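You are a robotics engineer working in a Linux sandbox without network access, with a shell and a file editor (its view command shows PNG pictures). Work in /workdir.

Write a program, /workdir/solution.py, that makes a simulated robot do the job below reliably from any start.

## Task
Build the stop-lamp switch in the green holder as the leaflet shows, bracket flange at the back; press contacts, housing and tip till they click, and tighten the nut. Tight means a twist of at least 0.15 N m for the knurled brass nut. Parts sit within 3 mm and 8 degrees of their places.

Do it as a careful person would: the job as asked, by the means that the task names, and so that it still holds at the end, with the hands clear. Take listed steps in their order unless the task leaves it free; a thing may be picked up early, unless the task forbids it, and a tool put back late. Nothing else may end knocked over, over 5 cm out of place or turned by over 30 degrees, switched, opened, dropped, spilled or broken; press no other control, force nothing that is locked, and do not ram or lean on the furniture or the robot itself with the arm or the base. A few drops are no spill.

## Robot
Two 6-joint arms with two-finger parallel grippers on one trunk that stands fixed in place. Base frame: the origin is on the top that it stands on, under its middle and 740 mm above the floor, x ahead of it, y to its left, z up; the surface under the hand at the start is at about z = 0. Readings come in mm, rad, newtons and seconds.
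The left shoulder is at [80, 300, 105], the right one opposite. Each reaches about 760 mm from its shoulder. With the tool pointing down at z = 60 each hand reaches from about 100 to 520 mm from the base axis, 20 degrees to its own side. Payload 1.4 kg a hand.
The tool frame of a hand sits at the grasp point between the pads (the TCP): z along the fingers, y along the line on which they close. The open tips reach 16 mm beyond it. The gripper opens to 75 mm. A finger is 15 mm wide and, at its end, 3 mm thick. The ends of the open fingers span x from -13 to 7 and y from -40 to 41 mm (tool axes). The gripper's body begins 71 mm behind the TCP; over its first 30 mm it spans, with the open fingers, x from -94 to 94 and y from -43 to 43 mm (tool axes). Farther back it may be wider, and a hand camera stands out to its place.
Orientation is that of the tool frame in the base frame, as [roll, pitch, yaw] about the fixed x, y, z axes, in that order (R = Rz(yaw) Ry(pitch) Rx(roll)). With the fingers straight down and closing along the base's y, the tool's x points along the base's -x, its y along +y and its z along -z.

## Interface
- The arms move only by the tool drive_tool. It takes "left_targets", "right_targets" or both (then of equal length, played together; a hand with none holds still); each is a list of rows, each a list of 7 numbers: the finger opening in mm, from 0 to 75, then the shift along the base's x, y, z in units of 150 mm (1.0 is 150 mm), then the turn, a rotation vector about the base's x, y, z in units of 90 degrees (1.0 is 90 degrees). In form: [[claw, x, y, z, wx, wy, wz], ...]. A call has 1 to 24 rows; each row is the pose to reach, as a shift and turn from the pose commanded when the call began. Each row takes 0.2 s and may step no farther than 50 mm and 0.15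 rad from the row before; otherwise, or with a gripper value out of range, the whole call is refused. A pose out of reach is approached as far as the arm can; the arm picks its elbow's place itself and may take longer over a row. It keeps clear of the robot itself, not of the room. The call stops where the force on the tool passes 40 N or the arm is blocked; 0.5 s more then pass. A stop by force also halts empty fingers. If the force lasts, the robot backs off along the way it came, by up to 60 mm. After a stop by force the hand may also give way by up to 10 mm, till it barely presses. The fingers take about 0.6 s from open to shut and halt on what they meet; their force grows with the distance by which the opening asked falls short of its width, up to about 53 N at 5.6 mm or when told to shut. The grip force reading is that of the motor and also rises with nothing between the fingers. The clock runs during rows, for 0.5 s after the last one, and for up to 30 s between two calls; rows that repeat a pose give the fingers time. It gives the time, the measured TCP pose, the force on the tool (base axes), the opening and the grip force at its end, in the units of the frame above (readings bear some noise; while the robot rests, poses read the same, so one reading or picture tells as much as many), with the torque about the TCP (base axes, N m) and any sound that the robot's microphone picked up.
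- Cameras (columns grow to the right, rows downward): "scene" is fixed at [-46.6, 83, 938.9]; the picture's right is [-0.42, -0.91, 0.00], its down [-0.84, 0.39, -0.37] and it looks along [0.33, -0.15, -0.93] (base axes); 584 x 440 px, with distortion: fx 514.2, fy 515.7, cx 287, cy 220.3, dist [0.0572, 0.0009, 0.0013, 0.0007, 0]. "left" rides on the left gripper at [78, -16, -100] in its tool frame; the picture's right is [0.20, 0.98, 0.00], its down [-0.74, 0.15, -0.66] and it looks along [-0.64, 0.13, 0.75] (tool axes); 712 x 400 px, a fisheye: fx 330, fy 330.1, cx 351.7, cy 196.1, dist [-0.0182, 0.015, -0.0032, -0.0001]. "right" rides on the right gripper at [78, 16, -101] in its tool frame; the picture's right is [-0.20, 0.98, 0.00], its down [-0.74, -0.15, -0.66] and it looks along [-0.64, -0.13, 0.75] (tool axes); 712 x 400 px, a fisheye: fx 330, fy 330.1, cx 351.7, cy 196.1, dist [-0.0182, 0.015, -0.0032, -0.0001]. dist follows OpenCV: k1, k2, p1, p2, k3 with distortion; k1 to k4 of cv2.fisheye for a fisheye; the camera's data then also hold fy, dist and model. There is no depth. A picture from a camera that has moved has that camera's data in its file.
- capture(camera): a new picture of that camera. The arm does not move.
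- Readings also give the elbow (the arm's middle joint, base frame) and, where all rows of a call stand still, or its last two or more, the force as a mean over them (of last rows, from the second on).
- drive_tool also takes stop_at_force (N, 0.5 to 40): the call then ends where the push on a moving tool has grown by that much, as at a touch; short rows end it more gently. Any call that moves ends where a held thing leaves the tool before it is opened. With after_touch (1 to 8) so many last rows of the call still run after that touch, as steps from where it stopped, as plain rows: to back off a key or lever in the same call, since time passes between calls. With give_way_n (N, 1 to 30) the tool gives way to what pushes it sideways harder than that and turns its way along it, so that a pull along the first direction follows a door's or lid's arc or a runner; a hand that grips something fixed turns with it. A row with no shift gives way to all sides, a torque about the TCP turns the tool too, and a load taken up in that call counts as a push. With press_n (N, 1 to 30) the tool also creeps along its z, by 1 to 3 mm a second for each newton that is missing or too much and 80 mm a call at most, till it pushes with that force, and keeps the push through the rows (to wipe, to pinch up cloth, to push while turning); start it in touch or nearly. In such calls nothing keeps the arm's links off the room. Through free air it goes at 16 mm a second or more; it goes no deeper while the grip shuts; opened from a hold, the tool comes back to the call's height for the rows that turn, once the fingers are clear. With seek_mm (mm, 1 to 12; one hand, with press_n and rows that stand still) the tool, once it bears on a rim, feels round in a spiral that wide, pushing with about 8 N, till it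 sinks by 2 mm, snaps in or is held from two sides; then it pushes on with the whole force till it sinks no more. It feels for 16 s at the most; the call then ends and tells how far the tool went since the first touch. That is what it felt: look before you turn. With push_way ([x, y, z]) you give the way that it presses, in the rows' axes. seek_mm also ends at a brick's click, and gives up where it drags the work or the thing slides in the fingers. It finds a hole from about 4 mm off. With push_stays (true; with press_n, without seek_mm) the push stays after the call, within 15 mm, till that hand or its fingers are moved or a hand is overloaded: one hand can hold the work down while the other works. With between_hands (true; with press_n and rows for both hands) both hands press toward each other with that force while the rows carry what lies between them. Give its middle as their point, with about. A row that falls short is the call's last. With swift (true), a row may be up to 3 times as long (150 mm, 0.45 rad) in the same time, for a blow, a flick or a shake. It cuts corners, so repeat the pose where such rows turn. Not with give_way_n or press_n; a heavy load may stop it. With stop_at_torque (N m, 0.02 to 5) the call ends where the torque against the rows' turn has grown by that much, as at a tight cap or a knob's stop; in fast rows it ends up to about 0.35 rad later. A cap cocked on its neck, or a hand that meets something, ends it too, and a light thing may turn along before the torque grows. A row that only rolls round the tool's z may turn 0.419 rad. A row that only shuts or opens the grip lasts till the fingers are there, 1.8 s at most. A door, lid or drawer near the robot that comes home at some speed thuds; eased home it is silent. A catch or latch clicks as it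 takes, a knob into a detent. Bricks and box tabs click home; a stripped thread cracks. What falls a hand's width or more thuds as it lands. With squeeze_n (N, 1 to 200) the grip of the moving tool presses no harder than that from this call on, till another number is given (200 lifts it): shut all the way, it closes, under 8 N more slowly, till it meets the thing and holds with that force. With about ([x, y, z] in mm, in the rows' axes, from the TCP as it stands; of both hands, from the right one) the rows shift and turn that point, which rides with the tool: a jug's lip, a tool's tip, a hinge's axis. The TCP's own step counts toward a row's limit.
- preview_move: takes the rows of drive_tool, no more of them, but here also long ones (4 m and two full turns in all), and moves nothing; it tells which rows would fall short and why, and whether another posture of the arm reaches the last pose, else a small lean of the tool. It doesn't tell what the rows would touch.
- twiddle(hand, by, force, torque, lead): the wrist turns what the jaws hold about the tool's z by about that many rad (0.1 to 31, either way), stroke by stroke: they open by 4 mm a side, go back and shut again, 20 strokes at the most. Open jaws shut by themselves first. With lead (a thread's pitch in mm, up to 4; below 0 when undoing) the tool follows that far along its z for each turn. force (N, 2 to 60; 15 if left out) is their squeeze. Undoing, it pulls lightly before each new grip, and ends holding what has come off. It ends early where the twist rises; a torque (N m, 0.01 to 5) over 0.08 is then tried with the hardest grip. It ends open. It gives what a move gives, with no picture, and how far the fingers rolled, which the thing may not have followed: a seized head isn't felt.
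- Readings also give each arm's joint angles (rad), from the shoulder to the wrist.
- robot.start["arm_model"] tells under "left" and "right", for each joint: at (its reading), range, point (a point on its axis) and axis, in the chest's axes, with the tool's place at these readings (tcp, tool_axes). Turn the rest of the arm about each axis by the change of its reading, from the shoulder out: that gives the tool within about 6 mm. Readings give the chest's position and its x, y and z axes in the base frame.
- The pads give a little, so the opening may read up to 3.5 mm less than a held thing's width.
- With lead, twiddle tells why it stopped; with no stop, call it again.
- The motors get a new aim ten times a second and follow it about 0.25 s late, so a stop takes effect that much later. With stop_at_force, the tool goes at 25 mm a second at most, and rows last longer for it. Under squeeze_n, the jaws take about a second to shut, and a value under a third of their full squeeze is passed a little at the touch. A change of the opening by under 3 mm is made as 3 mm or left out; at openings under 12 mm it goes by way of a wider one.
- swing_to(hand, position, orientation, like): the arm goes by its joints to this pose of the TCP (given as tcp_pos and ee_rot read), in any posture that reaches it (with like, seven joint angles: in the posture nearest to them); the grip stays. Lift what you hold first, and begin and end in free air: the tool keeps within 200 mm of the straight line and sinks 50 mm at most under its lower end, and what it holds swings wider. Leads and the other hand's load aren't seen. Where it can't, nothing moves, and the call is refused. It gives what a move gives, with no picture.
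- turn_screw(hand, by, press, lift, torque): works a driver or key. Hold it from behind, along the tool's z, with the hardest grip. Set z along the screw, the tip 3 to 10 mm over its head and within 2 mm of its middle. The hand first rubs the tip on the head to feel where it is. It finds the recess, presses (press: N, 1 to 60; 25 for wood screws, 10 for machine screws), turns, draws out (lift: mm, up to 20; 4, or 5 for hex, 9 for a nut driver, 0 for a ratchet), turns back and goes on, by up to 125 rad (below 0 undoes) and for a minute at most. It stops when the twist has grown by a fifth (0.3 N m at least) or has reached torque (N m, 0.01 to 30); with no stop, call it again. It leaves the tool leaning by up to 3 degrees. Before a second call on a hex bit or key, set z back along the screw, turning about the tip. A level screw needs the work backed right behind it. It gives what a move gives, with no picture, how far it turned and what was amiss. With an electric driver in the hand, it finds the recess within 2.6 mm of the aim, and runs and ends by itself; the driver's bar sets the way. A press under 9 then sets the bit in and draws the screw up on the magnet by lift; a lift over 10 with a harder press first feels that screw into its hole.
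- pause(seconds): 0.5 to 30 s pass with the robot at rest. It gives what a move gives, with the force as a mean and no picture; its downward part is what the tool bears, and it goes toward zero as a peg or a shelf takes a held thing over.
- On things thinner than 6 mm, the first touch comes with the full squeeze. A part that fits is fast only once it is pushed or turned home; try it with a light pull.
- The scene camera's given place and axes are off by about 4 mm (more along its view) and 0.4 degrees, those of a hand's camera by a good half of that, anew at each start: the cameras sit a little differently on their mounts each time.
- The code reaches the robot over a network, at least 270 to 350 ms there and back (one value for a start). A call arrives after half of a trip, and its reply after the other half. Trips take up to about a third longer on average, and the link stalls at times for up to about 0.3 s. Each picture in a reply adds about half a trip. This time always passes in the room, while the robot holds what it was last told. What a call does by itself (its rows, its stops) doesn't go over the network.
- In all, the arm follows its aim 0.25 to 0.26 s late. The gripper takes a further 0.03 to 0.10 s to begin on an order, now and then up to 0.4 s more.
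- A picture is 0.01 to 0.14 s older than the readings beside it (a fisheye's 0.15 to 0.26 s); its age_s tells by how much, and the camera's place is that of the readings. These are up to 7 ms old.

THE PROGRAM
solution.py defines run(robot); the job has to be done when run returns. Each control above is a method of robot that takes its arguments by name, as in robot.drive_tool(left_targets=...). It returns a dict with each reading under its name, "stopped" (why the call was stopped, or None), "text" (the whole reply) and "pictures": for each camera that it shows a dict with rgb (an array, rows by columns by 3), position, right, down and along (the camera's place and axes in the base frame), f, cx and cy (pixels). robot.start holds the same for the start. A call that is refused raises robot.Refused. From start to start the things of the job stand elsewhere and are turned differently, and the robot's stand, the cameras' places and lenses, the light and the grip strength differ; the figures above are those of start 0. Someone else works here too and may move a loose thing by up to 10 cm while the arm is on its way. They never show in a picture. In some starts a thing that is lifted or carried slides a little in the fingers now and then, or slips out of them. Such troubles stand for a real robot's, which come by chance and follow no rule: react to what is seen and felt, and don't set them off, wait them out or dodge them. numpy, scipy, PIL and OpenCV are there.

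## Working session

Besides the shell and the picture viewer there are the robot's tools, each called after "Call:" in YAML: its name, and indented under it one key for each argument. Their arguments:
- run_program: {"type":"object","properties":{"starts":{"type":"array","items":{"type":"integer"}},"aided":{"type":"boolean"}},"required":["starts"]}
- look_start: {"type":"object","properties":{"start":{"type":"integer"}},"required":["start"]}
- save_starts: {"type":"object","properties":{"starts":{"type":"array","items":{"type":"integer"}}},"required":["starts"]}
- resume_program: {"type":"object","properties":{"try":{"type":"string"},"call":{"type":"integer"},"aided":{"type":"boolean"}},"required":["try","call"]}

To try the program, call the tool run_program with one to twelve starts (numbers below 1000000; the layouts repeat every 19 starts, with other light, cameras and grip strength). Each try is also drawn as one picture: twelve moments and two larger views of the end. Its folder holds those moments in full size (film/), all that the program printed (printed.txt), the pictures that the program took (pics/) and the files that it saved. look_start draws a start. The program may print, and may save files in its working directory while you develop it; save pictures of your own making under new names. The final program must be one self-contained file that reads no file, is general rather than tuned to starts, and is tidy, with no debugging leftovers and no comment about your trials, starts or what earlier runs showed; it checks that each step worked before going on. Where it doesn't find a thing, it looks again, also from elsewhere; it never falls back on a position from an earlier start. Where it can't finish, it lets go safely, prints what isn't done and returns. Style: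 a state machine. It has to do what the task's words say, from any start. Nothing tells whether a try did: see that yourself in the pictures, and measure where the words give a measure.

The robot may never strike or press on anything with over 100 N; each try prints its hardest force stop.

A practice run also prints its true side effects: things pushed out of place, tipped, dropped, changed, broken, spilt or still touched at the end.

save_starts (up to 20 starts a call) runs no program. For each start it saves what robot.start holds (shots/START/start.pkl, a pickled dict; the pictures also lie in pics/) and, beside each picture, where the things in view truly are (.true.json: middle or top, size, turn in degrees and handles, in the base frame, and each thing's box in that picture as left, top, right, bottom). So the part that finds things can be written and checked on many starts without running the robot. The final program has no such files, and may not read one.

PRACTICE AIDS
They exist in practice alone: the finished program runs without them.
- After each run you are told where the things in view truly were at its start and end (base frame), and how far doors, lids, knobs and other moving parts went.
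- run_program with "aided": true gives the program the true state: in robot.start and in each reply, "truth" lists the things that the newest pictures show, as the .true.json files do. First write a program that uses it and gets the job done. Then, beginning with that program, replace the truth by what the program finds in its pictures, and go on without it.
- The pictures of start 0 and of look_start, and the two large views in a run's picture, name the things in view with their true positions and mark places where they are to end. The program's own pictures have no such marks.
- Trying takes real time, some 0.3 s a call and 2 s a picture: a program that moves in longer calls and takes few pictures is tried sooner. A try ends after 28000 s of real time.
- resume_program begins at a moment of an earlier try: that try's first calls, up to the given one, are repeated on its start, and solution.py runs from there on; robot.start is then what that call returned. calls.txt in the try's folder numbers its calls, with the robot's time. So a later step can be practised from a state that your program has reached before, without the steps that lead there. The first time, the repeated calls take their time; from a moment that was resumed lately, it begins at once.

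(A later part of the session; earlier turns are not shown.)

```bash
cd /workdir && wc -l src/*.py && cat src/i_job.py
```

```text
   244 src/a_geometry.py
   382 src/b_vision.py
   270 src/c_models.py
   376 src/d_arm.py
   252 src/e_bench.py
   306 src/f_find.py
   267 src/g_plan.py
   113 src/h_setup.py
   650 src/i_job.py
  2860 total


# ---------------------------------------------------------------------------- the leaflet

class Step:
    """One part of the leaflet: its seat on its host and the gates that it passes on the way there.

    A gate is a height on the part's axis and a point of another thing that it has to meet.
    It is passed once the part has gone on by the entry.
    """

    def __init__(self, name, kind, host, seat, gates, drop=0.0, push=0.0, squeeze=40, yaw=0.0, entry=3.0):
        self.name, self.kind, self.host, self.seat, self.gates = name, KINDS[kind], host, seat, gates
        self.drop, self.push, self.squeeze, self.yaw, self.entry = drop, push, squeeze, yaw, entry


PLUNGER_TOP, NECK_TOP = ("plunger", (0, 0, 41)), ("housing", (0, 0, 51))
STEPS = [
    Step("base", "base", "holder", (0, 0, 11), [(0, "holder", (0, 0, 23))]),
    Step("right contact", "contact", "base", (0, -9, 4.2), [(0, "base", (0, -9, 18.2))], push=28, squeeze=50),
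    Step("left contact", "contact", "base", (0, 9, 4.2), [(0, "base", (0, 9, 18.2))], push=28, squeeze=50),
    Step("spring", "spring", "base", (0, 0, 18.2), [(0, "base", (0, 0, 28))], drop=4.5),
    Step("slider", "slider", "spring", (0, 0, 9.4), [(0, "spring", (0, 0, 13.9))], drop=1.0),
    Step("plunger", "plunger", "slider", (0, 0, 9.4), [(0, "slider", (0, 0, 15.9))]),
    Step("housing", "housing", "base", (0, 0, 14), [(0, *PLUNGER_TOP), (33, *PLUNGER_TOP), (0, "base", (0, 0, 18.2))],
         push=28, squeeze=50),
    Step("bracket", "bracket", "housing", (0, 0, 34.9), [(0, *PLUNGER_TOP), (0, *NECK_TOP)], drop=1.5,
         yaw=2.5 * DEG),
    Step("washer", "washer", "housing", (0, 0, 36.9), [(0, *PLUNGER_TOP), (0, *NECK_TOP)], drop=6),
    Step("nut", "nut", "housing", (0, 0, 43.9), [(0, *PLUNGER_TOP), (0, *NECK_TOP)]),
    Step("tip", "tip", "plunger", (0, 0, 34), [(0, *PLUNGER_TOP)], push=28, entry=1.0)]
NUT_DOWN, NUT_TWIST, NUT_OPENING, STROKE = 38.9, 0.2, 33.0, 120 * DEG
SEARCH_ORDER = ["housing", "tip", "base", "right contact", "left contact", "slider", "bracket", "nut",
                "plunger", "spring", "washer"]


# ---------------------------------------------------------------------------- the job

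class Job:
    """The state machine. Each state is a method that returns the next state."""

    MOST_TRIES = 12

    def __init__(self, robot):
        self.bench = Bench(robot)
        self.todo, self.done = list(STEPS), []
        self.tries = self.jams = 0
        self.hold = self.goal = None
        self.leads = {step.name: [] for step in STEPS}
        self.views, self.twists, self.heights = [], [], []
        self.surveyed = self.watching = self.threaded = self.pressed = False

    def run(self, state=None):
        state = state or self.set_up
        while state is not None:
            checkpoint(self, state)  # dev
            try:
                state = state()
            except Exception as trouble:
                print(f"{self.step.name if self.todo else 'end'}: {trouble}")
                note("TROUBLE", Dev.state, trouble if isinstance(trouble, (Stopped, Trouble)) else traceback.format_exc())  # dev
                state = None if state == self.park else self.park if state == self.give_up else self.again(self.recover)
        print("Not done: " + ", ".join(step.name for step in self.todo) if self.todo else "The switch is built.")

    def again(self, state, share=1.0):
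        """The state in which to try once more, as long as the step has tries left."""
        self.tries += share
        return state if self.tries < self.MOST_TRIES else self.give_up

    @property
    def step(self):
        return self.todo[0]

    # ------------------------------------------------------------------------ states

    def set_up(self):
        """Finds the cameras' seats, the holder and the arms' errors, and looks over the table."""
        bench = self.bench
        if not self.tries:
            fit_mounts(bench)
        above = bench.look_from_above()
        places = holder_candidates(above)
        if not places:
            raise Trouble("the holder doesn't show")
        bench.put("holder", HOLDER, places[self.tries // 2 % len(places)][1])
        self.map_floor([above, View(bench.robot.start["pictures"]["scene"])])
        self.views = []
        for arm in (bench.left, bench.right):
            arm.sightings = []
            views = calibrate(bench, arm)
            if len(views) < 4:
                raise Trouble("the hand cameras don't find the holder")
            self.map_floor(views)
            self.views += views + list(sweep(bench, arm))
            if arm is bench.left:
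                bench.go(arm, bench.parking(arm))
        return self.survey

    def survey(self):
        """Finds the fixtures and the parts in the pictures taken so far."""
        bench, views = self.bench, self.views
        self.map_floor(views)
        for name in ("rack", "stand"):
            place = locate_fixture(bench, views, name)
            if place is not None:
                bench.put(name, KINDS[name].shape, place)
        for view in views:
            if not view.registered and not register(bench, view):
                view.pose = view.arm.true.forward(view.joints)[0] @ view.arm.mount
        for step in sorted(STEPS, key=lambda step: SEARCH_ORDER.index(step.name)):
            found = locate(bench, views, step.kind, step.name, step.kind.rests[:1])
            for rank, (score, place) in enumerate(found[:3]):
                centre, leads = carry(place, step.kind.centre), self.leads[step.name]
                if score > (0.55 if rank else 0.3) and all(norm(centre - lead) > 40 for lead in leads):
                    leads.append(centre)
            if found and found[0][0] > 0.62:
                bench.put(step.name, step.kind.shape, found[0][1])
        self.map_floor([])
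        self.views, bench.ceiling, self.surveyed = [], 45, True
        return self.next_part

    def next_part(self):
        self.tries = self.jams = 0
        self.hold = self.goal = None
        self.threaded, self.bench.shunned, self.bench.ruled_out = False, [], []
        return self.find if self.todo else self.park

    def find(self):
        """Makes sure that the step's part has a known pose."""
        bench, step = self.bench, self.step
        if step.name not in bench.things:
            place = search(bench, step.kind, step.name, self.leads[step.name])
            if place is None:
                self.tries += self.MOST_TRIES // 2
                raise Trouble("it is nowhere to be seen")
            bench.put(step.name, step.kind.shape, place)
            bench.floor.explain(step.kind.shape, place)
            self.map_floor([])
        return self.plan

    def plan(self):
        """Chooses the hand, the grip and whether the part has to be put down on the way."""
        bench, step = self.bench, self.step
        place, seat = bench.things[step.name][1], self.seat_site()
        lift = max(26, seat.lift) if norm((place - seat.place)[:2, 3]) < 15 else 26
        way = best_way(bench, seat, source=Site(step.name, step.kind, place, lift))
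        self.hold, self.goal, self.jams = *(way[:2] if way else (None, None)), 0
        if way is None:
            raise Trouble("no grip fits")
        return self.take

    def take(self):
        """Brings the open fingers round the part, with a new look at each height."""
        bench, step, hold, arm = self.bench, self.step, self.hold, self.hold.arm
        arm.grip = hold.opening
        self.approach(arm, hold.tool, hold.site.lift)
        heights = carry(hold.place, step.kind.corners)[:, 2]
        gaps = {lift: bench.finger_gap(shifted(hold.tool, lift * Z), hold.opening, (step.name,))
                for lift in (-1.5, *range(6, 34, 3))}
        hover = 1.4 * (gaps[-1.5] < 0 and np.ptp(heights) < 3)
        narrows = max([0] + [lift + 2 for lift, apart in gaps.items() if apart < 4.5 and lift > 0])
        above = max(narrows, heights.max() + 5 - carry(hold.tool, FINGER_ENDS)[:, 2].min())
        for lift in (above, hover + 1, hover):
            place = self.sight(arm)
            tool = place @ hold.twin @ hold.grip.pose
            if norm(gap(tool, hold.tool) * [1, 1, 1, 25, 25, 25]) > 6:
                self.withdraw(arm)
                return self.again(self.plan)
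            if lift == hover + 1 and narrows:
                arm.settle(shifted(tool, above * Z), 0.8)
                if not arm.lower(tool, TIP * Z, above - 3, lift + 2, 3, 0.35, slack=3.2):
                    raise Trouble("a finger meets something beside it")
            miss = arm.settle(shifted(tool, lift * Z), 1.6 if lift > hover else 0.7)
            note("take", round(lift, 1), show(gap(shifted(tool, lift * Z), arm.tool)))  # dev
            if miss[2] < -3:
                raise Trouble("the fingers can't get down beside it")
        if norm(miss) > 1.5:
            arm.settle(shifted(tool, (hover + 4) * Z))
            miss = arm.settle(shifted(tool, hover * Z))
            if miss[2] < -1.5 or norm(miss) > 3:
                raise Trouble("the fingers can't get down beside it")
        if hover:
            arm.lower(tool, TIP * Z, -0.6, -4, 0.8)
            note("touch", show(gap(tool, arm.tool)), arm.force)  # dev
        return self.grasp

    def grasp(self):
        """Shuts the fingers on the part, lifts it and looks how it sits."""
        bench, step, hold, arm = self.bench, self.step, self.hold, self.hold.arm
        place, width = bench.things[step.name][1] @ hold.twin, hold.grip.width
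        arm.set_grip(0, squeeze_n=step.squeeze)
        note("shut", arm.opening, width, arm.reply[arm.side + "_gripper_force"])  # dev
        centre = carry(place, step.kind.centre)
        if not min(width - 3.6, 0.8 * width) < arm.opening < width + 1.5:
            bench.ruled_out += [centre] * (arm.opening < 1 and self.tries > 1)
            raise Trouble("the fingers didn't close on it as planned")
        seat = inverse(arm.tool) @ place
        aside = carry(seat, carry(hold.grip.pose, 12 * Z))[1]
        bench.held[arm.side] = (step.kind.shape, shifted(seat, -aside * Y))
        self.forget_part()
        top = shifted(arm.tool, hold.site.lift * Z)
        sunk = bench.support(centre) - carry(place, step.kind.corners)[:, 2].min()
        if sunk > 3 and not arm.draw(sunk):
            raise Trouble("it doesn't come out")
        arm.glide(top)
        self.weigh(arm, [bench.look(arm)])
        return self.carry

    def carry(self):
        """Keeps to the plan if the hand has about the grip that was planned; else plans anew."""
        bench, arm = self.bench, self.hold.arm
        grip = self.grip()
        if self.goal is None or not grip.near(self.goal.grip):
            way = best_way(bench, self.seat_site(), arm=arm, grip=grip, toll=4 * self.jams)
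            if way is None:
                return self.let_fall
            self.goal = way[0]
        self.hold = self.goal
        note("carry", show_hold(bench, self.hold))  # dev
        return self.align if self.hold.site.final else self.put_down

    def put_down(self):
        """Sets the part on the table, to be taken anew."""
        bench, hold, arm = self.bench, self.hold, self.hold.arm
        self.approach(arm, hold.tool, hold.site.lift)
        self.weigh(arm, [bench.look(arm)])
        self.move_part(shifted(hold.place, 6 * Z))
        self.sink(hold.place, 4, hold.drop or -3, 1.2, 0.3)
        self.let_go(hold.place)
        if hold.site.tips_to:
            self.forget_part()
        return self.again(self.find, 0.5)

    def let_fall(self):
        """Lets a part that can't be set down slide from the fingers just over the table."""
        bench, step, arm = self.bench, self.step, self.hold.arm
        spot = next(free_spots(bench, step.name, step.kind, arm))
        tool = pose(spot, arm.attitude(spot, 0, 15 * DEG))
        points = np.vstack([FINGER_ENDS, carry(bench.held[arm.side][1], step.kind.corners)])
        tool = shifted(tool, (2 - carry(tool, points)[:, 2].min()) * Z)
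        self.approach(arm, tool, 30)
        arm.glide(shifted(tool, 6 * Z), 0.9)
        arm.glide(tool)
        arm.set_grip(arm.opening + 14)
        self.forget_part(carry(tool, TIP * Z))
        del bench.held[arm.side]
        self.withdraw(arm, 15)
        return self.again(self.find)

    def align(self):
        """Brings the part over its seat and the left camera beside it, and measures the grip."""
        bench, step, hold = self.bench, self.step, self.hold
        self.approach(bench.right, hold.tool, hold.site.lift)
        busy = [bench.right.reach(shifted(hold.tool, lift * Z)) for lift in (hold.site.lift, 0)] + [bench.right.joints]
        path = way_to_watch(bench, step.kind.shape, shifted(hold.place, hold.site.lift * Z), busy)
        self.watching = path is not None
        if path:
            bench.left.travel(path)
        self.observe()
        if not self.grip().near(hold.grip):
            return self.again(self.carry, 0.5)
        self.move_part(shifted(self.gates()[0][1], 9 * Z), 0.9)
        return self.insert

    def insert(self):
        """Leads the part through its gates, with a new look and a new try where it stalls."""
        step, hold = self.step, self.hold
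        index, stalls, hold.arm.sounds = 0, 0, ""
        while index < len(step.gates):
            rise, place = self.gates()[index]
            if self.rise() > rise + 2 or stalls:
                if self.rise() > rise + 6.5 and index:
                    self.sink(place, self.rise() - rise - 2.5, 4, 2.5)
                self.move_part(shifted(place, 4 * Z))
                self.observe()
                rise, place = self.gates()[index]
            depth = min(step.entry + 1.5, rise - hold.drop)
            if self.sink(place, min(3, self.rise() - rise - 1), -depth, 1.1, 0.35) or self.rise() < rise - step.entry:
                index, stalls = index + 1, 0
            else:
                stalls += 1
                note("stall", index, round(self.rise() - rise, 1))  # dev
                if stalls > 4:
                    raise Trouble("it jams at the entry")
        place = self.seat() @ hold.twin
        enough = 6.3 if step.push else max(hold.drop + 2.2, rise - 6)
        for _ in range(3):
            self.sink(place, self.rise() - 2, hold.drop or -2.5, 1.8)
            note("sunk to", show(gap(self.part(), self.seat() @ hold.twin)))  # dev
            place = None if self.rise() < enough else self.wriggle(place)
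            if place is None:
                break
        if self.rise() > enough:
            raise Trouble("it stops short of its seat")
        return self.press if step.push else self.release

    def press(self):
        """Pushes harder and harder, following the part as it gives, till it clicks."""
< truncated lines 310-346 >
...)
        self.twists, self.heights = [], []
        return self.run_down

    def run_down(self):
        """One stroke with a grip so light that the fingers slip when the nut is down."""
        arm = self.bench.right
        self.grip_nut(10)
        arm.glide(shifted(self.nut_tool(STROKE), -0.6 * Z), 0.0)
        self.twists.append(arm.twist)
        arm.set_grip(NUT_OPENING)
        self.heights.append(self.nut_height())
        note("stroke", round(self.heights[-1], 2), self.twists[-1])  # dev
        down = sum(height < NUT_DOWN + 0.6 for height in self.heights)
        if down > 2 or (down and self.twists[-1] > np.median(self.twists) + 0.08):
            return self.tighten
        if len(self.heights) > 24:
            raise Trouble("it doesn't run down the thread")
        return self.run_down

    def tighten(self):
        """Turns on in small steps with a firm grip, till the twist stays well over that of the free nut."""
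        arm, free = self.bench.right, np.median(self.twists)
        self.grip_nut(50)
        for angle in np.arange(2, 110, 2) * DEG:
            arm.glide(self.nut_tool(angle), 0.0)
            twists = [arm.twist - free]
            while twists[0] > 1.3 * NUT_TWIST and len(twists) < 5:
                arm.send([arm.command] * 2)
                twists.append(arm.twist - free)
            note("tighten", round(angle / DEG), free, np.array(twists), show(gap(arm.tool, self.nut_tool(angle))))  # dev
            if len(twists) > 2 and np.mean(twists[2:]) > NUT_TWIST:
                arm.set_grip(NUT_OPENING)
                self.withdraw(arm, 15)
                print(f"nut: tightened with {np.mean(twists[2:]):.2f} N m")
                if self.nut_height() > NUT_DOWN + 1:
                    raise Trouble("it is tight but not down")
                return self.tick_off
        arm.set_grip(NUT_OPENING)
        return self.run_down

    def tick_off(self):
        self.done.append(self.todo.pop(0).name)
        return self.next_part

    def recover(self):
        """Gets the hands clear and goes on from what is then known."""
        bench = self.bench
        if not self.surveyed:
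            for arm in (bench.right, bench.left):
                arm.travel([bench.parking(arm)])
            return self.set_up
        arm = self.hold.arm if self.hold else bench.right
        if self.hold and not self.threaded:
            bench.shunned.append(self.hold.tool)
        if arm.side in bench.held and self.gripping(arm):
            if self.withdraw(arm):
                self.jams += 1
                self.goal = self.goal if self.jams < 2 else None
                return self.carry
            if self.hold.site.final and self.rise() < 2:
                return self.release
        if arm.side in bench.held:
            self.forget_part(carry(self.part(), self.step.kind.centre))
            del bench.held[arm.side]
        arm.set_grip(max(arm.grip, arm.opening + 5, self.hold.opening if self.hold else 0))
        self.withdraw(arm)
        if self.threaded:
            return self.reach_nut
        self.forget_part()
        return self.audit

    def audit(self):
        """Looks at the holder; loose parts that have left their places go back on the list."""
        bench = self.bench
        views = list(look_round(bench, carry(bench.holder, 35 * Z), 190))
        self.watching = False
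        while self.done and views:
            step = STEPS[len(self.done) - 1]
            if step.push or step.name == "nut" or self.in_place(step, views):
                break
            self.todo.insert(0, step)
            self.done.pop()
            self.forget_part()
        return self.find

    def give_up(self):
        """Lets go of what a hand still holds."""
        if self.hold and self.hold.arm.side in self.bench.held:
            self.withdraw(self.hold.arm)
            self.let_fall()
        return self.park

    def park(self):
        """Takes both hands away."""
        bench = self.bench
        for arm in (bench.left, bench.right):
            if self.surveyed:
                self.withdraw(arm)
                bench.go(arm, bench.parking(arm))
        return None

    # ------------------------------------------------------------------------ looking

    def map_floor(self, views):
        bench = self.bench
        for view in views:
            bench.floor.carve(view)
        for thing in bench.things.values():
            bench.floor.explain(*thing)
        bench.floor.update(bench.holder[0, 3] + 50)

    def forget_part(self, point=None):
        """Drops the known pose of the step's part, but keeps in mind where to look for it."""
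        step = self.step
        if step.name in self.bench.things:
            self.leads[step.name][:1] = [carry(self.bench.things.pop(step.name)[1], step.kind.centre)]
        if point is not None:
            self.leads[step.name][:1] = [point]

    def sight(self, arm):
        """The pose of the step's part in a new picture; it has to lie about where it lay.

        Its height is known better than the hand's, so a difference in height goes to the hand.
        """
        bench, step, kind = self.bench, self.step, self.step.kind
        view, old = bench.look(arm), bench.things[step.name][1]
        register(bench, view)
        centre = carry(old, kind.centre)
        finder = Finder(bench, view, kind, step.name, centre, 8)
        firmness = stiffness([2, 2, 0.4 if view.registered else 1.2], kind.play(old, 0.012), pivot=centre - old[:3, 3])
        fit = hunt([view], kind, old, firmness, finder.others)
        score, moved = finder.score(fit.pose), carry(fit.pose, kind.centre) - centre
        note("sight", round(score, 2), view.registered, show(gap(fit.pose, old)))  # dev
        snap(self, [view], [(step.kind.shape, fit.pose)])  # dev
        if score < (0.28 if norm(moved) < 1.5 else 0.45):
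            raise Trouble("it isn't where it was")
        arm.correct(-moved[2] * Z)
        bench.put(step.name, kind.shape, shifted(fit.pose, -moved[2] * Z))
        return bench.things[step.name][1]

    def gripping(self, arm):
        return arm.opening > max(1.0, 0.3 * self.hold.grip.width)

    def grip(self):
        """The grip that the hand has, as last measured."""
        return Grip(inverse(self.bench.held[self.hold.arm.side][1]), self.hold.grip.width)

    def weigh(self, arm, views):
        """Measures how the part sits in the fingers."""
        bench, step = self.bench, self.step
        if not self.gripping(arm):
            raise Trouble("it has left the fingers")
        tool, place = arm.tool, arm.tool @ bench.held[arm.side][1]
        pivot, others = carry(tool, (TIP - 3) * Z) - place[:3, 3], bench.near(place[:3, 3], 150)
        fits, roll = [], 0.12 if step.kind.shape.sheets else 0.045
        for slack in (0.7 * len(views), 3, 5):
            firmness = stiffness([slack, 0.6, slack], [roll, 0.05 * slack, roll], tool[:3, :3], pivot)
            fits.append(hunt(views, step.kind, place, firmness, others))
            fit = fits[-1]; note("weigh", len(views), round(fit.agreement, 2), round(fit.colour, 2), fit.count, show(gap(inverse(tool) @ fit.pose, inverse(tool) @ place)), arm.opening)  # dev
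            if fits[-1].agreement > 0.55:
                break
        fit = max(fits, key=lambda fit: fit.agreement - 0.05 * fits.index(fit))
        snap(self, views, [(step.kind.shape, fit.pose)])  # dev
        if fit.agreement > 0.3:
            bench.held[arm.side] = (step.kind.shape, inverse(tool) @ fit.pose)

    def watch(self):
        """Pictures of the holder from the right hand and, if it is there, from the left."""
        bench, views = self.bench, []
        for arm in (bench.right, bench.left)[:1 + self.watching]:
            view = bench.look(arm)
            if register(bench, view, ("holder",)) or arm is bench.right:
                views.append(view)
        return views

    def observe(self):
        """Measures the held part and the parts that it has to meet."""
        bench, step = self.bench, self.step
        views = self.watch()
        for name in sorted({step.host} | {gate[1] for gate in step.gates}):
            if name != "holder":
                shape, place = bench.things[name]
                others = bench.near(place[:3, 3], 90, (name,)) + bench.loads()
                fit = fit_thing(views, shape, place, stiffness([0.4, 0.4, 0.2], 0.01), others, NARROW)
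                note("host", name, round(fit.agreement, 2), fit.count, show(gap(fit.pose, place)))  # dev
                bench.put(name, shape, fit.pose)
        self.weigh(bench.right, views)

    def in_place(self, step, views, sure=False):
        """Measures a part at its seat; whether it sits there."""
        bench, seat = self.bench, self.seat(step)
        firmness = stiffness([1, 1, 2.5], [0.05, 0.05, 0.05 if step.kind.fold else 0.002])
        fit = hunt(views, step.kind, seat, firmness, bench.near(seat[:3, 3], 60, (step.name,)))
        note("check", step.name, round(fit.agreement, 2), round(fit.colour, 2), fit.count, show(gap(fit.pose, seat)), show_pose(bench, fit.pose))  # dev
        snap(self, views, [(step.kind.shape, fit.pose)])  # dev
        off = np.abs(gap(fit.pose, seat))
        sits = fit.agreement > 0.35 and fit.colour > 0.3 and norm(off[:2]) < 2.5 and off[2] < 2 and off[3:].max() < 9 * DEG
        bench.put(step.name, step.kind.shape, fit.pose if sits or not sure else seat)
        return sits or sure

    # ------------------------------------------------------------------------ where the part belongs

    def seat(self, step=None):
        """The pose in which a step's part belongs, on its host as that stands."""
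        things, step = self.bench.things, step or self.step
        frame = things["housing" if "housing" in self.done else "base" if self.done else "holder"][1]
        yaw = heading(self.bench.holder[:3, 0])
        yaw += wrap(heading(frame[:3, 0]) - yaw, np.pi)
        return pose(self.point_of(step.host, step.seat), turn(Z * (yaw + step.yaw)))

    def point_of(self, name, point):
        return carry(self.bench.things[name][1], point)

    def gates(self):
        """For each gate, how far above the seat the part meets it, and the part's pose there."""
        seat, result = self.seat(), []
        for height, name, point in self.step.gates:
            place = pose(self.point_of(name, point) - height * Z, seat[:3, :3])
            result.append((place[2, 3] - seat[2, 3], place @ self.hold.twin))
        return result

    def seat_site(self):
        step, seat = self.step, self.seat()
        rise = self.point_of(*step.gates[0][1:])[2] - seat[2, 3]
        return Site(step.name, step.kind, seat, rise + 9, step.drop, final=True, lean_cost=3 if step.push else 1.5)

    # ------------------------------------------------------------------------ the nut

    def nut_tool(self, angle):
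        """The tool's pose on the nut, an angle into a stroke."""
        place, arm = self.bench.things["nut"][1], self.bench.right
        yaw = heading(place[:3, 3] - arm.base) + STROKE / 2 - angle
        return pose(place[:3, 3] + (TIP + 2.5) * Z, turn(Z * yaw) @ FINGERS_DOWN)

    def grip_nut(self, squeeze):
        arm = self.bench.right
        arm.glide(self.nut_tool(-0.04), 0.7)
        arm.settle(self.nut_tool(0), 1.3)
        arm.set_grip(0, squeeze_n=squeeze)

    def nut_height(self):
        """Measures how high the nut stands on the housing."""
        bench, kind = self.bench, self.step.kind
        views, old = self.watch(), bench.things["nut"][1]
        fit = hunt(views, kind, old, stiffness([0.3, 0.3, 1.2], [0.02, 0.02, 0.002]), bench.near(old[:3, 3], 60, ("nut",)))
        height = carry(inverse(bench.things["housing"][1]), fit.pose[:3, 3])[2]
        snap(self, views, [(kind.shape, fit.pose)])  # dev
        bench.put("nut", kind.shape, pose(self.point_of("housing", height * Z), old[:3, :3]))
        return height

    # ------------------------------------------------------------------------ moving

    def part(self):
        arm = self.hold.arm
        return arm.tool @ self.bench.held[arm.side][1]

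    def approach(self, arm, tool, lift):
        """Goes through free air to a posture well above a pose of the tool."""
        bench, over = self.bench, arm.reach(shifted(tool, lift * Z))
        rise = max(14, bench.ceiling + 16 - carry(shifted(tool, lift * Z), FINGER_ENDS)[:, 2].min())
        goal = None if over is None else bench.raised(arm, over, rise)
        if goal is None or not bench.go(arm, goal):
            raise Trouble("the way there is blocked")

    def withdraw(self, arm, least=0):
        """Lifts the hand straight up, clear of what stands round it; False if what it holds is stuck."""
        bench = self.bench
        ends = carry(arm.tool, FINGER_ENDS)
        if arm.side in bench.held:
            shape, seat = bench.held[arm.side]
            ends = np.vstack([ends, carry(arm.tool @ seat, shape.skin(3))])
        tops = [carry(place, np.vstack(shape.corners))[:, 2].max()
                for shape, place in bench.near(ends.mean(axis=0), 25, ("mast",))]
        rise = max(least, max([bench.ceiling] + tops) + 12 - ends[:, 2].min())
        top = shifted(arm.tool, rise * Z)
        if arm.side in bench.held and bench.distance(ends) < 1.5 and not arm.draw(min(rise, 14)):
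            return False
        arm.glide(top)
        return True

    def rise(self):
        """How far the held part is above its seat."""
        return self.part()[2, 3] - self.seat()[2, 3]

    def move_part(self, place, trust=0.6):
        arm = self.hold.arm
        arm.glide(place @ inverse(self.bench.held[arm.side][1]), trust)
        moved(place, self.part(), arm.force)  # dev

    def sink(self, place, first, last, stride, trust=0.0):
        """Lowers the part from one height above a pose to another; False where something holds it up."""
        arm = self.hold.arm
        seat = self.bench.held[arm.side][1]
        return arm.lower(place @ inverse(seat), seat[:3, 3], first, last, stride, trust)

    def wriggle(self, place):
        """Stirs a stuck part under a light push; the pose above which it slipped on down, or None."""
        height, swing = self.part()[2, 3] - place[2, 3], 0.25 / self.step.kind.shape.high[:2].max()
        for index, share in enumerate((1, 2, 0, -1, -2, 0)):
            stirred = nudged(place, np.r_[0.7 * np.cos(2.1 * index), 0.7 * np.sin(2.1 * index), 0, 0, 0, share * swing])
            self.move_part(shifted(stirred, (height - 2.4) * Z), 0.0)
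            if self.part()[2, 3] - place[2, 3] < height - 1.3:
                return stirred
        return None

    def let_go(self, place):
        bench, arm = self.bench, self.hold.arm
        arm.set_grip(self.hold.opening)
        del bench.held[arm.side]
        bench.put(self.step.name, self.step.kind.shape, place)
        self.withdraw(arm, 15)


def run(robot):
    Job(robot).run()
```

```bash
cd /workdir && sed -n 305,350p src/i_job.py; cat src/h_setup.py
```

```text
            command = rest + arm.true.solve(shifted(start, -advance * Z), joints) - joints + arm.load(-force * Z)
            arm.send([(arm.command + command) / 2, command, command, command])
            note("press", force, arm.force, show(gap(self.part(), self.seat() @ self.hold.twin)))  # dev
        self.pressed = "snap" in arm.sounds
        rest = rest + arm.true.solve(shifted(start, min(0, arm.tool[2, 3] - start[2, 3] + 1) * Z), joints) - joints
        arm.send([rest + share * (arm.command - rest) for share in (0.75, 0.5, 0.25, 0, 0)])
        if not self.pressed and self.rise() > 0.7:
            raise Trouble("it doesn't click")
        return self.release

    def release(self):
        self.let_go(self.seat())
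        return self.check

    def check(self):
        """Looks whether the part sits in its place; one that doesn't is taken again."""
        step = self.step
        if not self.in_place(step, self.watch(), sure=bool(step.push) and self.pressed):
            raise Trouble("it doesn't sit in its place")
        if step.push and not self.pressed and self.bench.things[step.name][1][2, 3] > self.seat()[2, 3] + 0.7:
            raise Trouble("it didn't click")
        return self.reach_nut if step.name == "nut" else self.tick_off

    def reach_nut(self):
        """Sets the open fingers round the nut."""
        bench, arm = self.bench, self.bench.right
        self.threaded, self.watching, arm.grip = True, False, NUT_OPENING
        bench.go(bench.left, bench.parking(bench.left), 8)
        self.approach(arm, self.nut_tool(0), 14)
        self.nut_height()
        arm.settle(shifted(self.nut_tool(0), 11 * Z), 1.3)
        self.twists, self.heights = [], []
        return self.run_down

    def run_down(self):
        """One stroke with a grip so light that the fingers slip when the nut is down."""
        arm = self.bench.right
        self.grip_nut(10)
        arm.glide(shifted(self.nut_tool(STROKE), -0.6 * Z), 0.0)
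        self.twists.append(arm.twist)
        arm.set_grip(NUT_OPENING)
        self.heights.append(self.nut_height())
        note("stroke", round(self.heights[-1], 2), self.twists[-1])  # dev
        down = sum(height < NUT_DOWN + 0.6 for height in self.heights)
        if down > 2 or (down and self.twists[-1] > np.median(self.twists) + 0.08):
            return self.tighten


# ---------------------------------------------------------------------------- looking about

class Trouble(Exception):
    """A step could not be done."""


CALIBRATION_LOOKS = [(255, 0, 0, 0, 0), (230, 50, 0, 0, 0.3), (200, 95, 0, 0, 0), (205, 20, 20, 5, -0.4),
                     (205, -45, 0, 0, -0.3), (200, -95, 0, 0, 0), (205, -20, -18, 5, 0.4), (200, 0, 0, 22, 0)]


def fit_mounts(bench):
    """Draws both hands back and finds their cameras' seats from the open and the narrow fingers."""
    for arm in (bench.right, bench.left):
        views = [(View(bench.robot.start["pictures"][arm.side]), arm.opening)]
        arm.grip = 14.0
        arm.travel([bench.parking(arm)])
        views.append((arm.look(), arm.opening))
        score = arm.fit_mount(views)
        note(arm.side, "mount", round(score, 2), arm.mount[:3, 3].round(2))  # dev


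def calibrate(bench, arm):
    """Looks at the holder from many postures to learn the arm's errors; gives the pictures."""
    views = []
    for distance, spin, tilt, lean, aside in CALIBRATION_LOOKS:
        goal = bench.outlook(arm, carry(bench.holder, 15 * Z), distance, spin * DEG * arm.sign,
                             tilt * DEG, lean * DEG, (aside, -0.22, 1))
        if goal is not None and bench.go(arm, goal):
            view = bench.look(arm)
            if (len(arm.sightings) > 3 and register(bench, view)) or register(bench, view, rough=True):
                views.append(view)
    return views


def look_at(bench, arm, target, distance, spins, up):
    """A picture of a place on the table, or None if the hand can't get a view of it."""
    for spin in spins:
        goal = bench.outlook(arm, target, distance, spin * DEG * arm.sign, sight=(0, -up, 1))
        if goal is not None and bench.go(arm, goal):
            view = bench.look(arm)
            register(bench, view)
            return view
    return None


def sweep(bench, arm, shift=0):
    """Yields pictures of the arm's half of the table."""
    for index, y in enumerate((-270, -140, -10) if arm is bench.right else (120, 250)):
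        for x in (130, 260, 390)[::1 if index % 2 == 0 else -1]:
            target = np.array([x + shift, bench.holder[1, 3] + y - shift, 0])
            target[0] = max(target[0], arm.base[0] + np.sqrt(max(0, 160 ** 2 - (target[1] - arm.base[1]) ** 2)))
            spins = (60, 100, 0, -60) if x < 200 else (0, 50, -50, 100)
            view = look_at(bench, arm, target, 225, spins[::-1] if shift else spins, 0.17)
            if view is not None:
                yield view


def look_round(bench, point, distance):
    """Yields pictures of a place from two sides, taken by the hand that is better placed for it."""
    arms = sorted((bench.right, bench.left), key=lambda arm: norm(point - arm.base) - 90 * arm.sign)
    for spins in ((45, 80, 15, 120), (-45, -80, -15, -120)):
        for arm in arms:
            view = look_at(bench, arm, point, distance, spins, 0.3)
            if view is not None:
                yield view
                break


def inspect(bench, kind, name, place):
    """Looks closely at what may be a part, however it lies; its score and its pose."""
    point = carry(place, kind.centre)
    views = list(look_round(bench, point, 185))
    found = [sighting(bench, views, kind, name, point, lambda finder: finder.best(kind.rests))]
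    found += [at_home(bench, views, kind, name, home) for home in homes(bench, kind)
              if norm(carry(home, kind.centre) - point) < 15]
    score, place = max(found, key=lambda f: f[0])
    if len(views) == 2 and 0.2 < score < 0.75 and bench.distance(carry(place, kind.corners), (name,)) < 8:
        tilted_score, tilted = leaning(bench, views, kind, name, carry(place, kind.centre))
        note("leaning", round(score, 2), round(tilted_score, 2), show_pose(bench, tilted))  # dev
        if tilted_score > score + 0.09:
            score, place = tilted_score - 0.03, tilted
    note("inspect", name, round(score, 2), place is not None and show_pose(bench, place))  # dev
    if place is not None: snap(Dev.job, views, [(kind.shape, place)])  # dev
    return score, place


def search(bench, kind, name, leads):
    """Looks for a part at some leads and round the first, then all over the table; its pose, or None.

    The longer the search lasts, the less clear a sighting has to be.
    """
    right, left = bench.right, bench.left
    right.grip = left.grip = 14.0
    beside = [lead + way for lead in leads[:1] for way in (70 * X, -70 * X, 70 * Y, -70 * Y)]
    rounds = [look_round(bench, spot * [1, 1, 0], 250) for spot in leads + beside]
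    sweeps = [sweep(bench, arm, shift) for shift in (0, 50) for arm in (right, left)]
    inspected, best = [(spot, 1.0) for spot in bench.ruled_out], (0.0, None)
    for count, view in enumerate(itertools.chain(*rounds[:-2], *sweeps[:2], *rounds[-2:], *sweeps[2:])):
        for score, place in locate(bench, [view], kind, name, kind.rests)[:3]:
            centre = carry(place, kind.centre)
            expected = any(norm(centre - lead) < 15 for lead in leads[:1])
            fresh = all(norm(centre - other) > 10 or score > old + 0.1 for other, old in inspected)
            if fresh and score > (0.28 if expected else 0.42):
                inspected.append((centre, score))
                score, place = inspect(bench, kind, name, place)
                best = max(best, (score + 0.08 * expected, place), key=lambda found: found[0])
                if best[0] > 0.6:
                    break
        if best[0] > max(0.45, 0.6 - 0.007 * count):
            return best[1]
    return None
```

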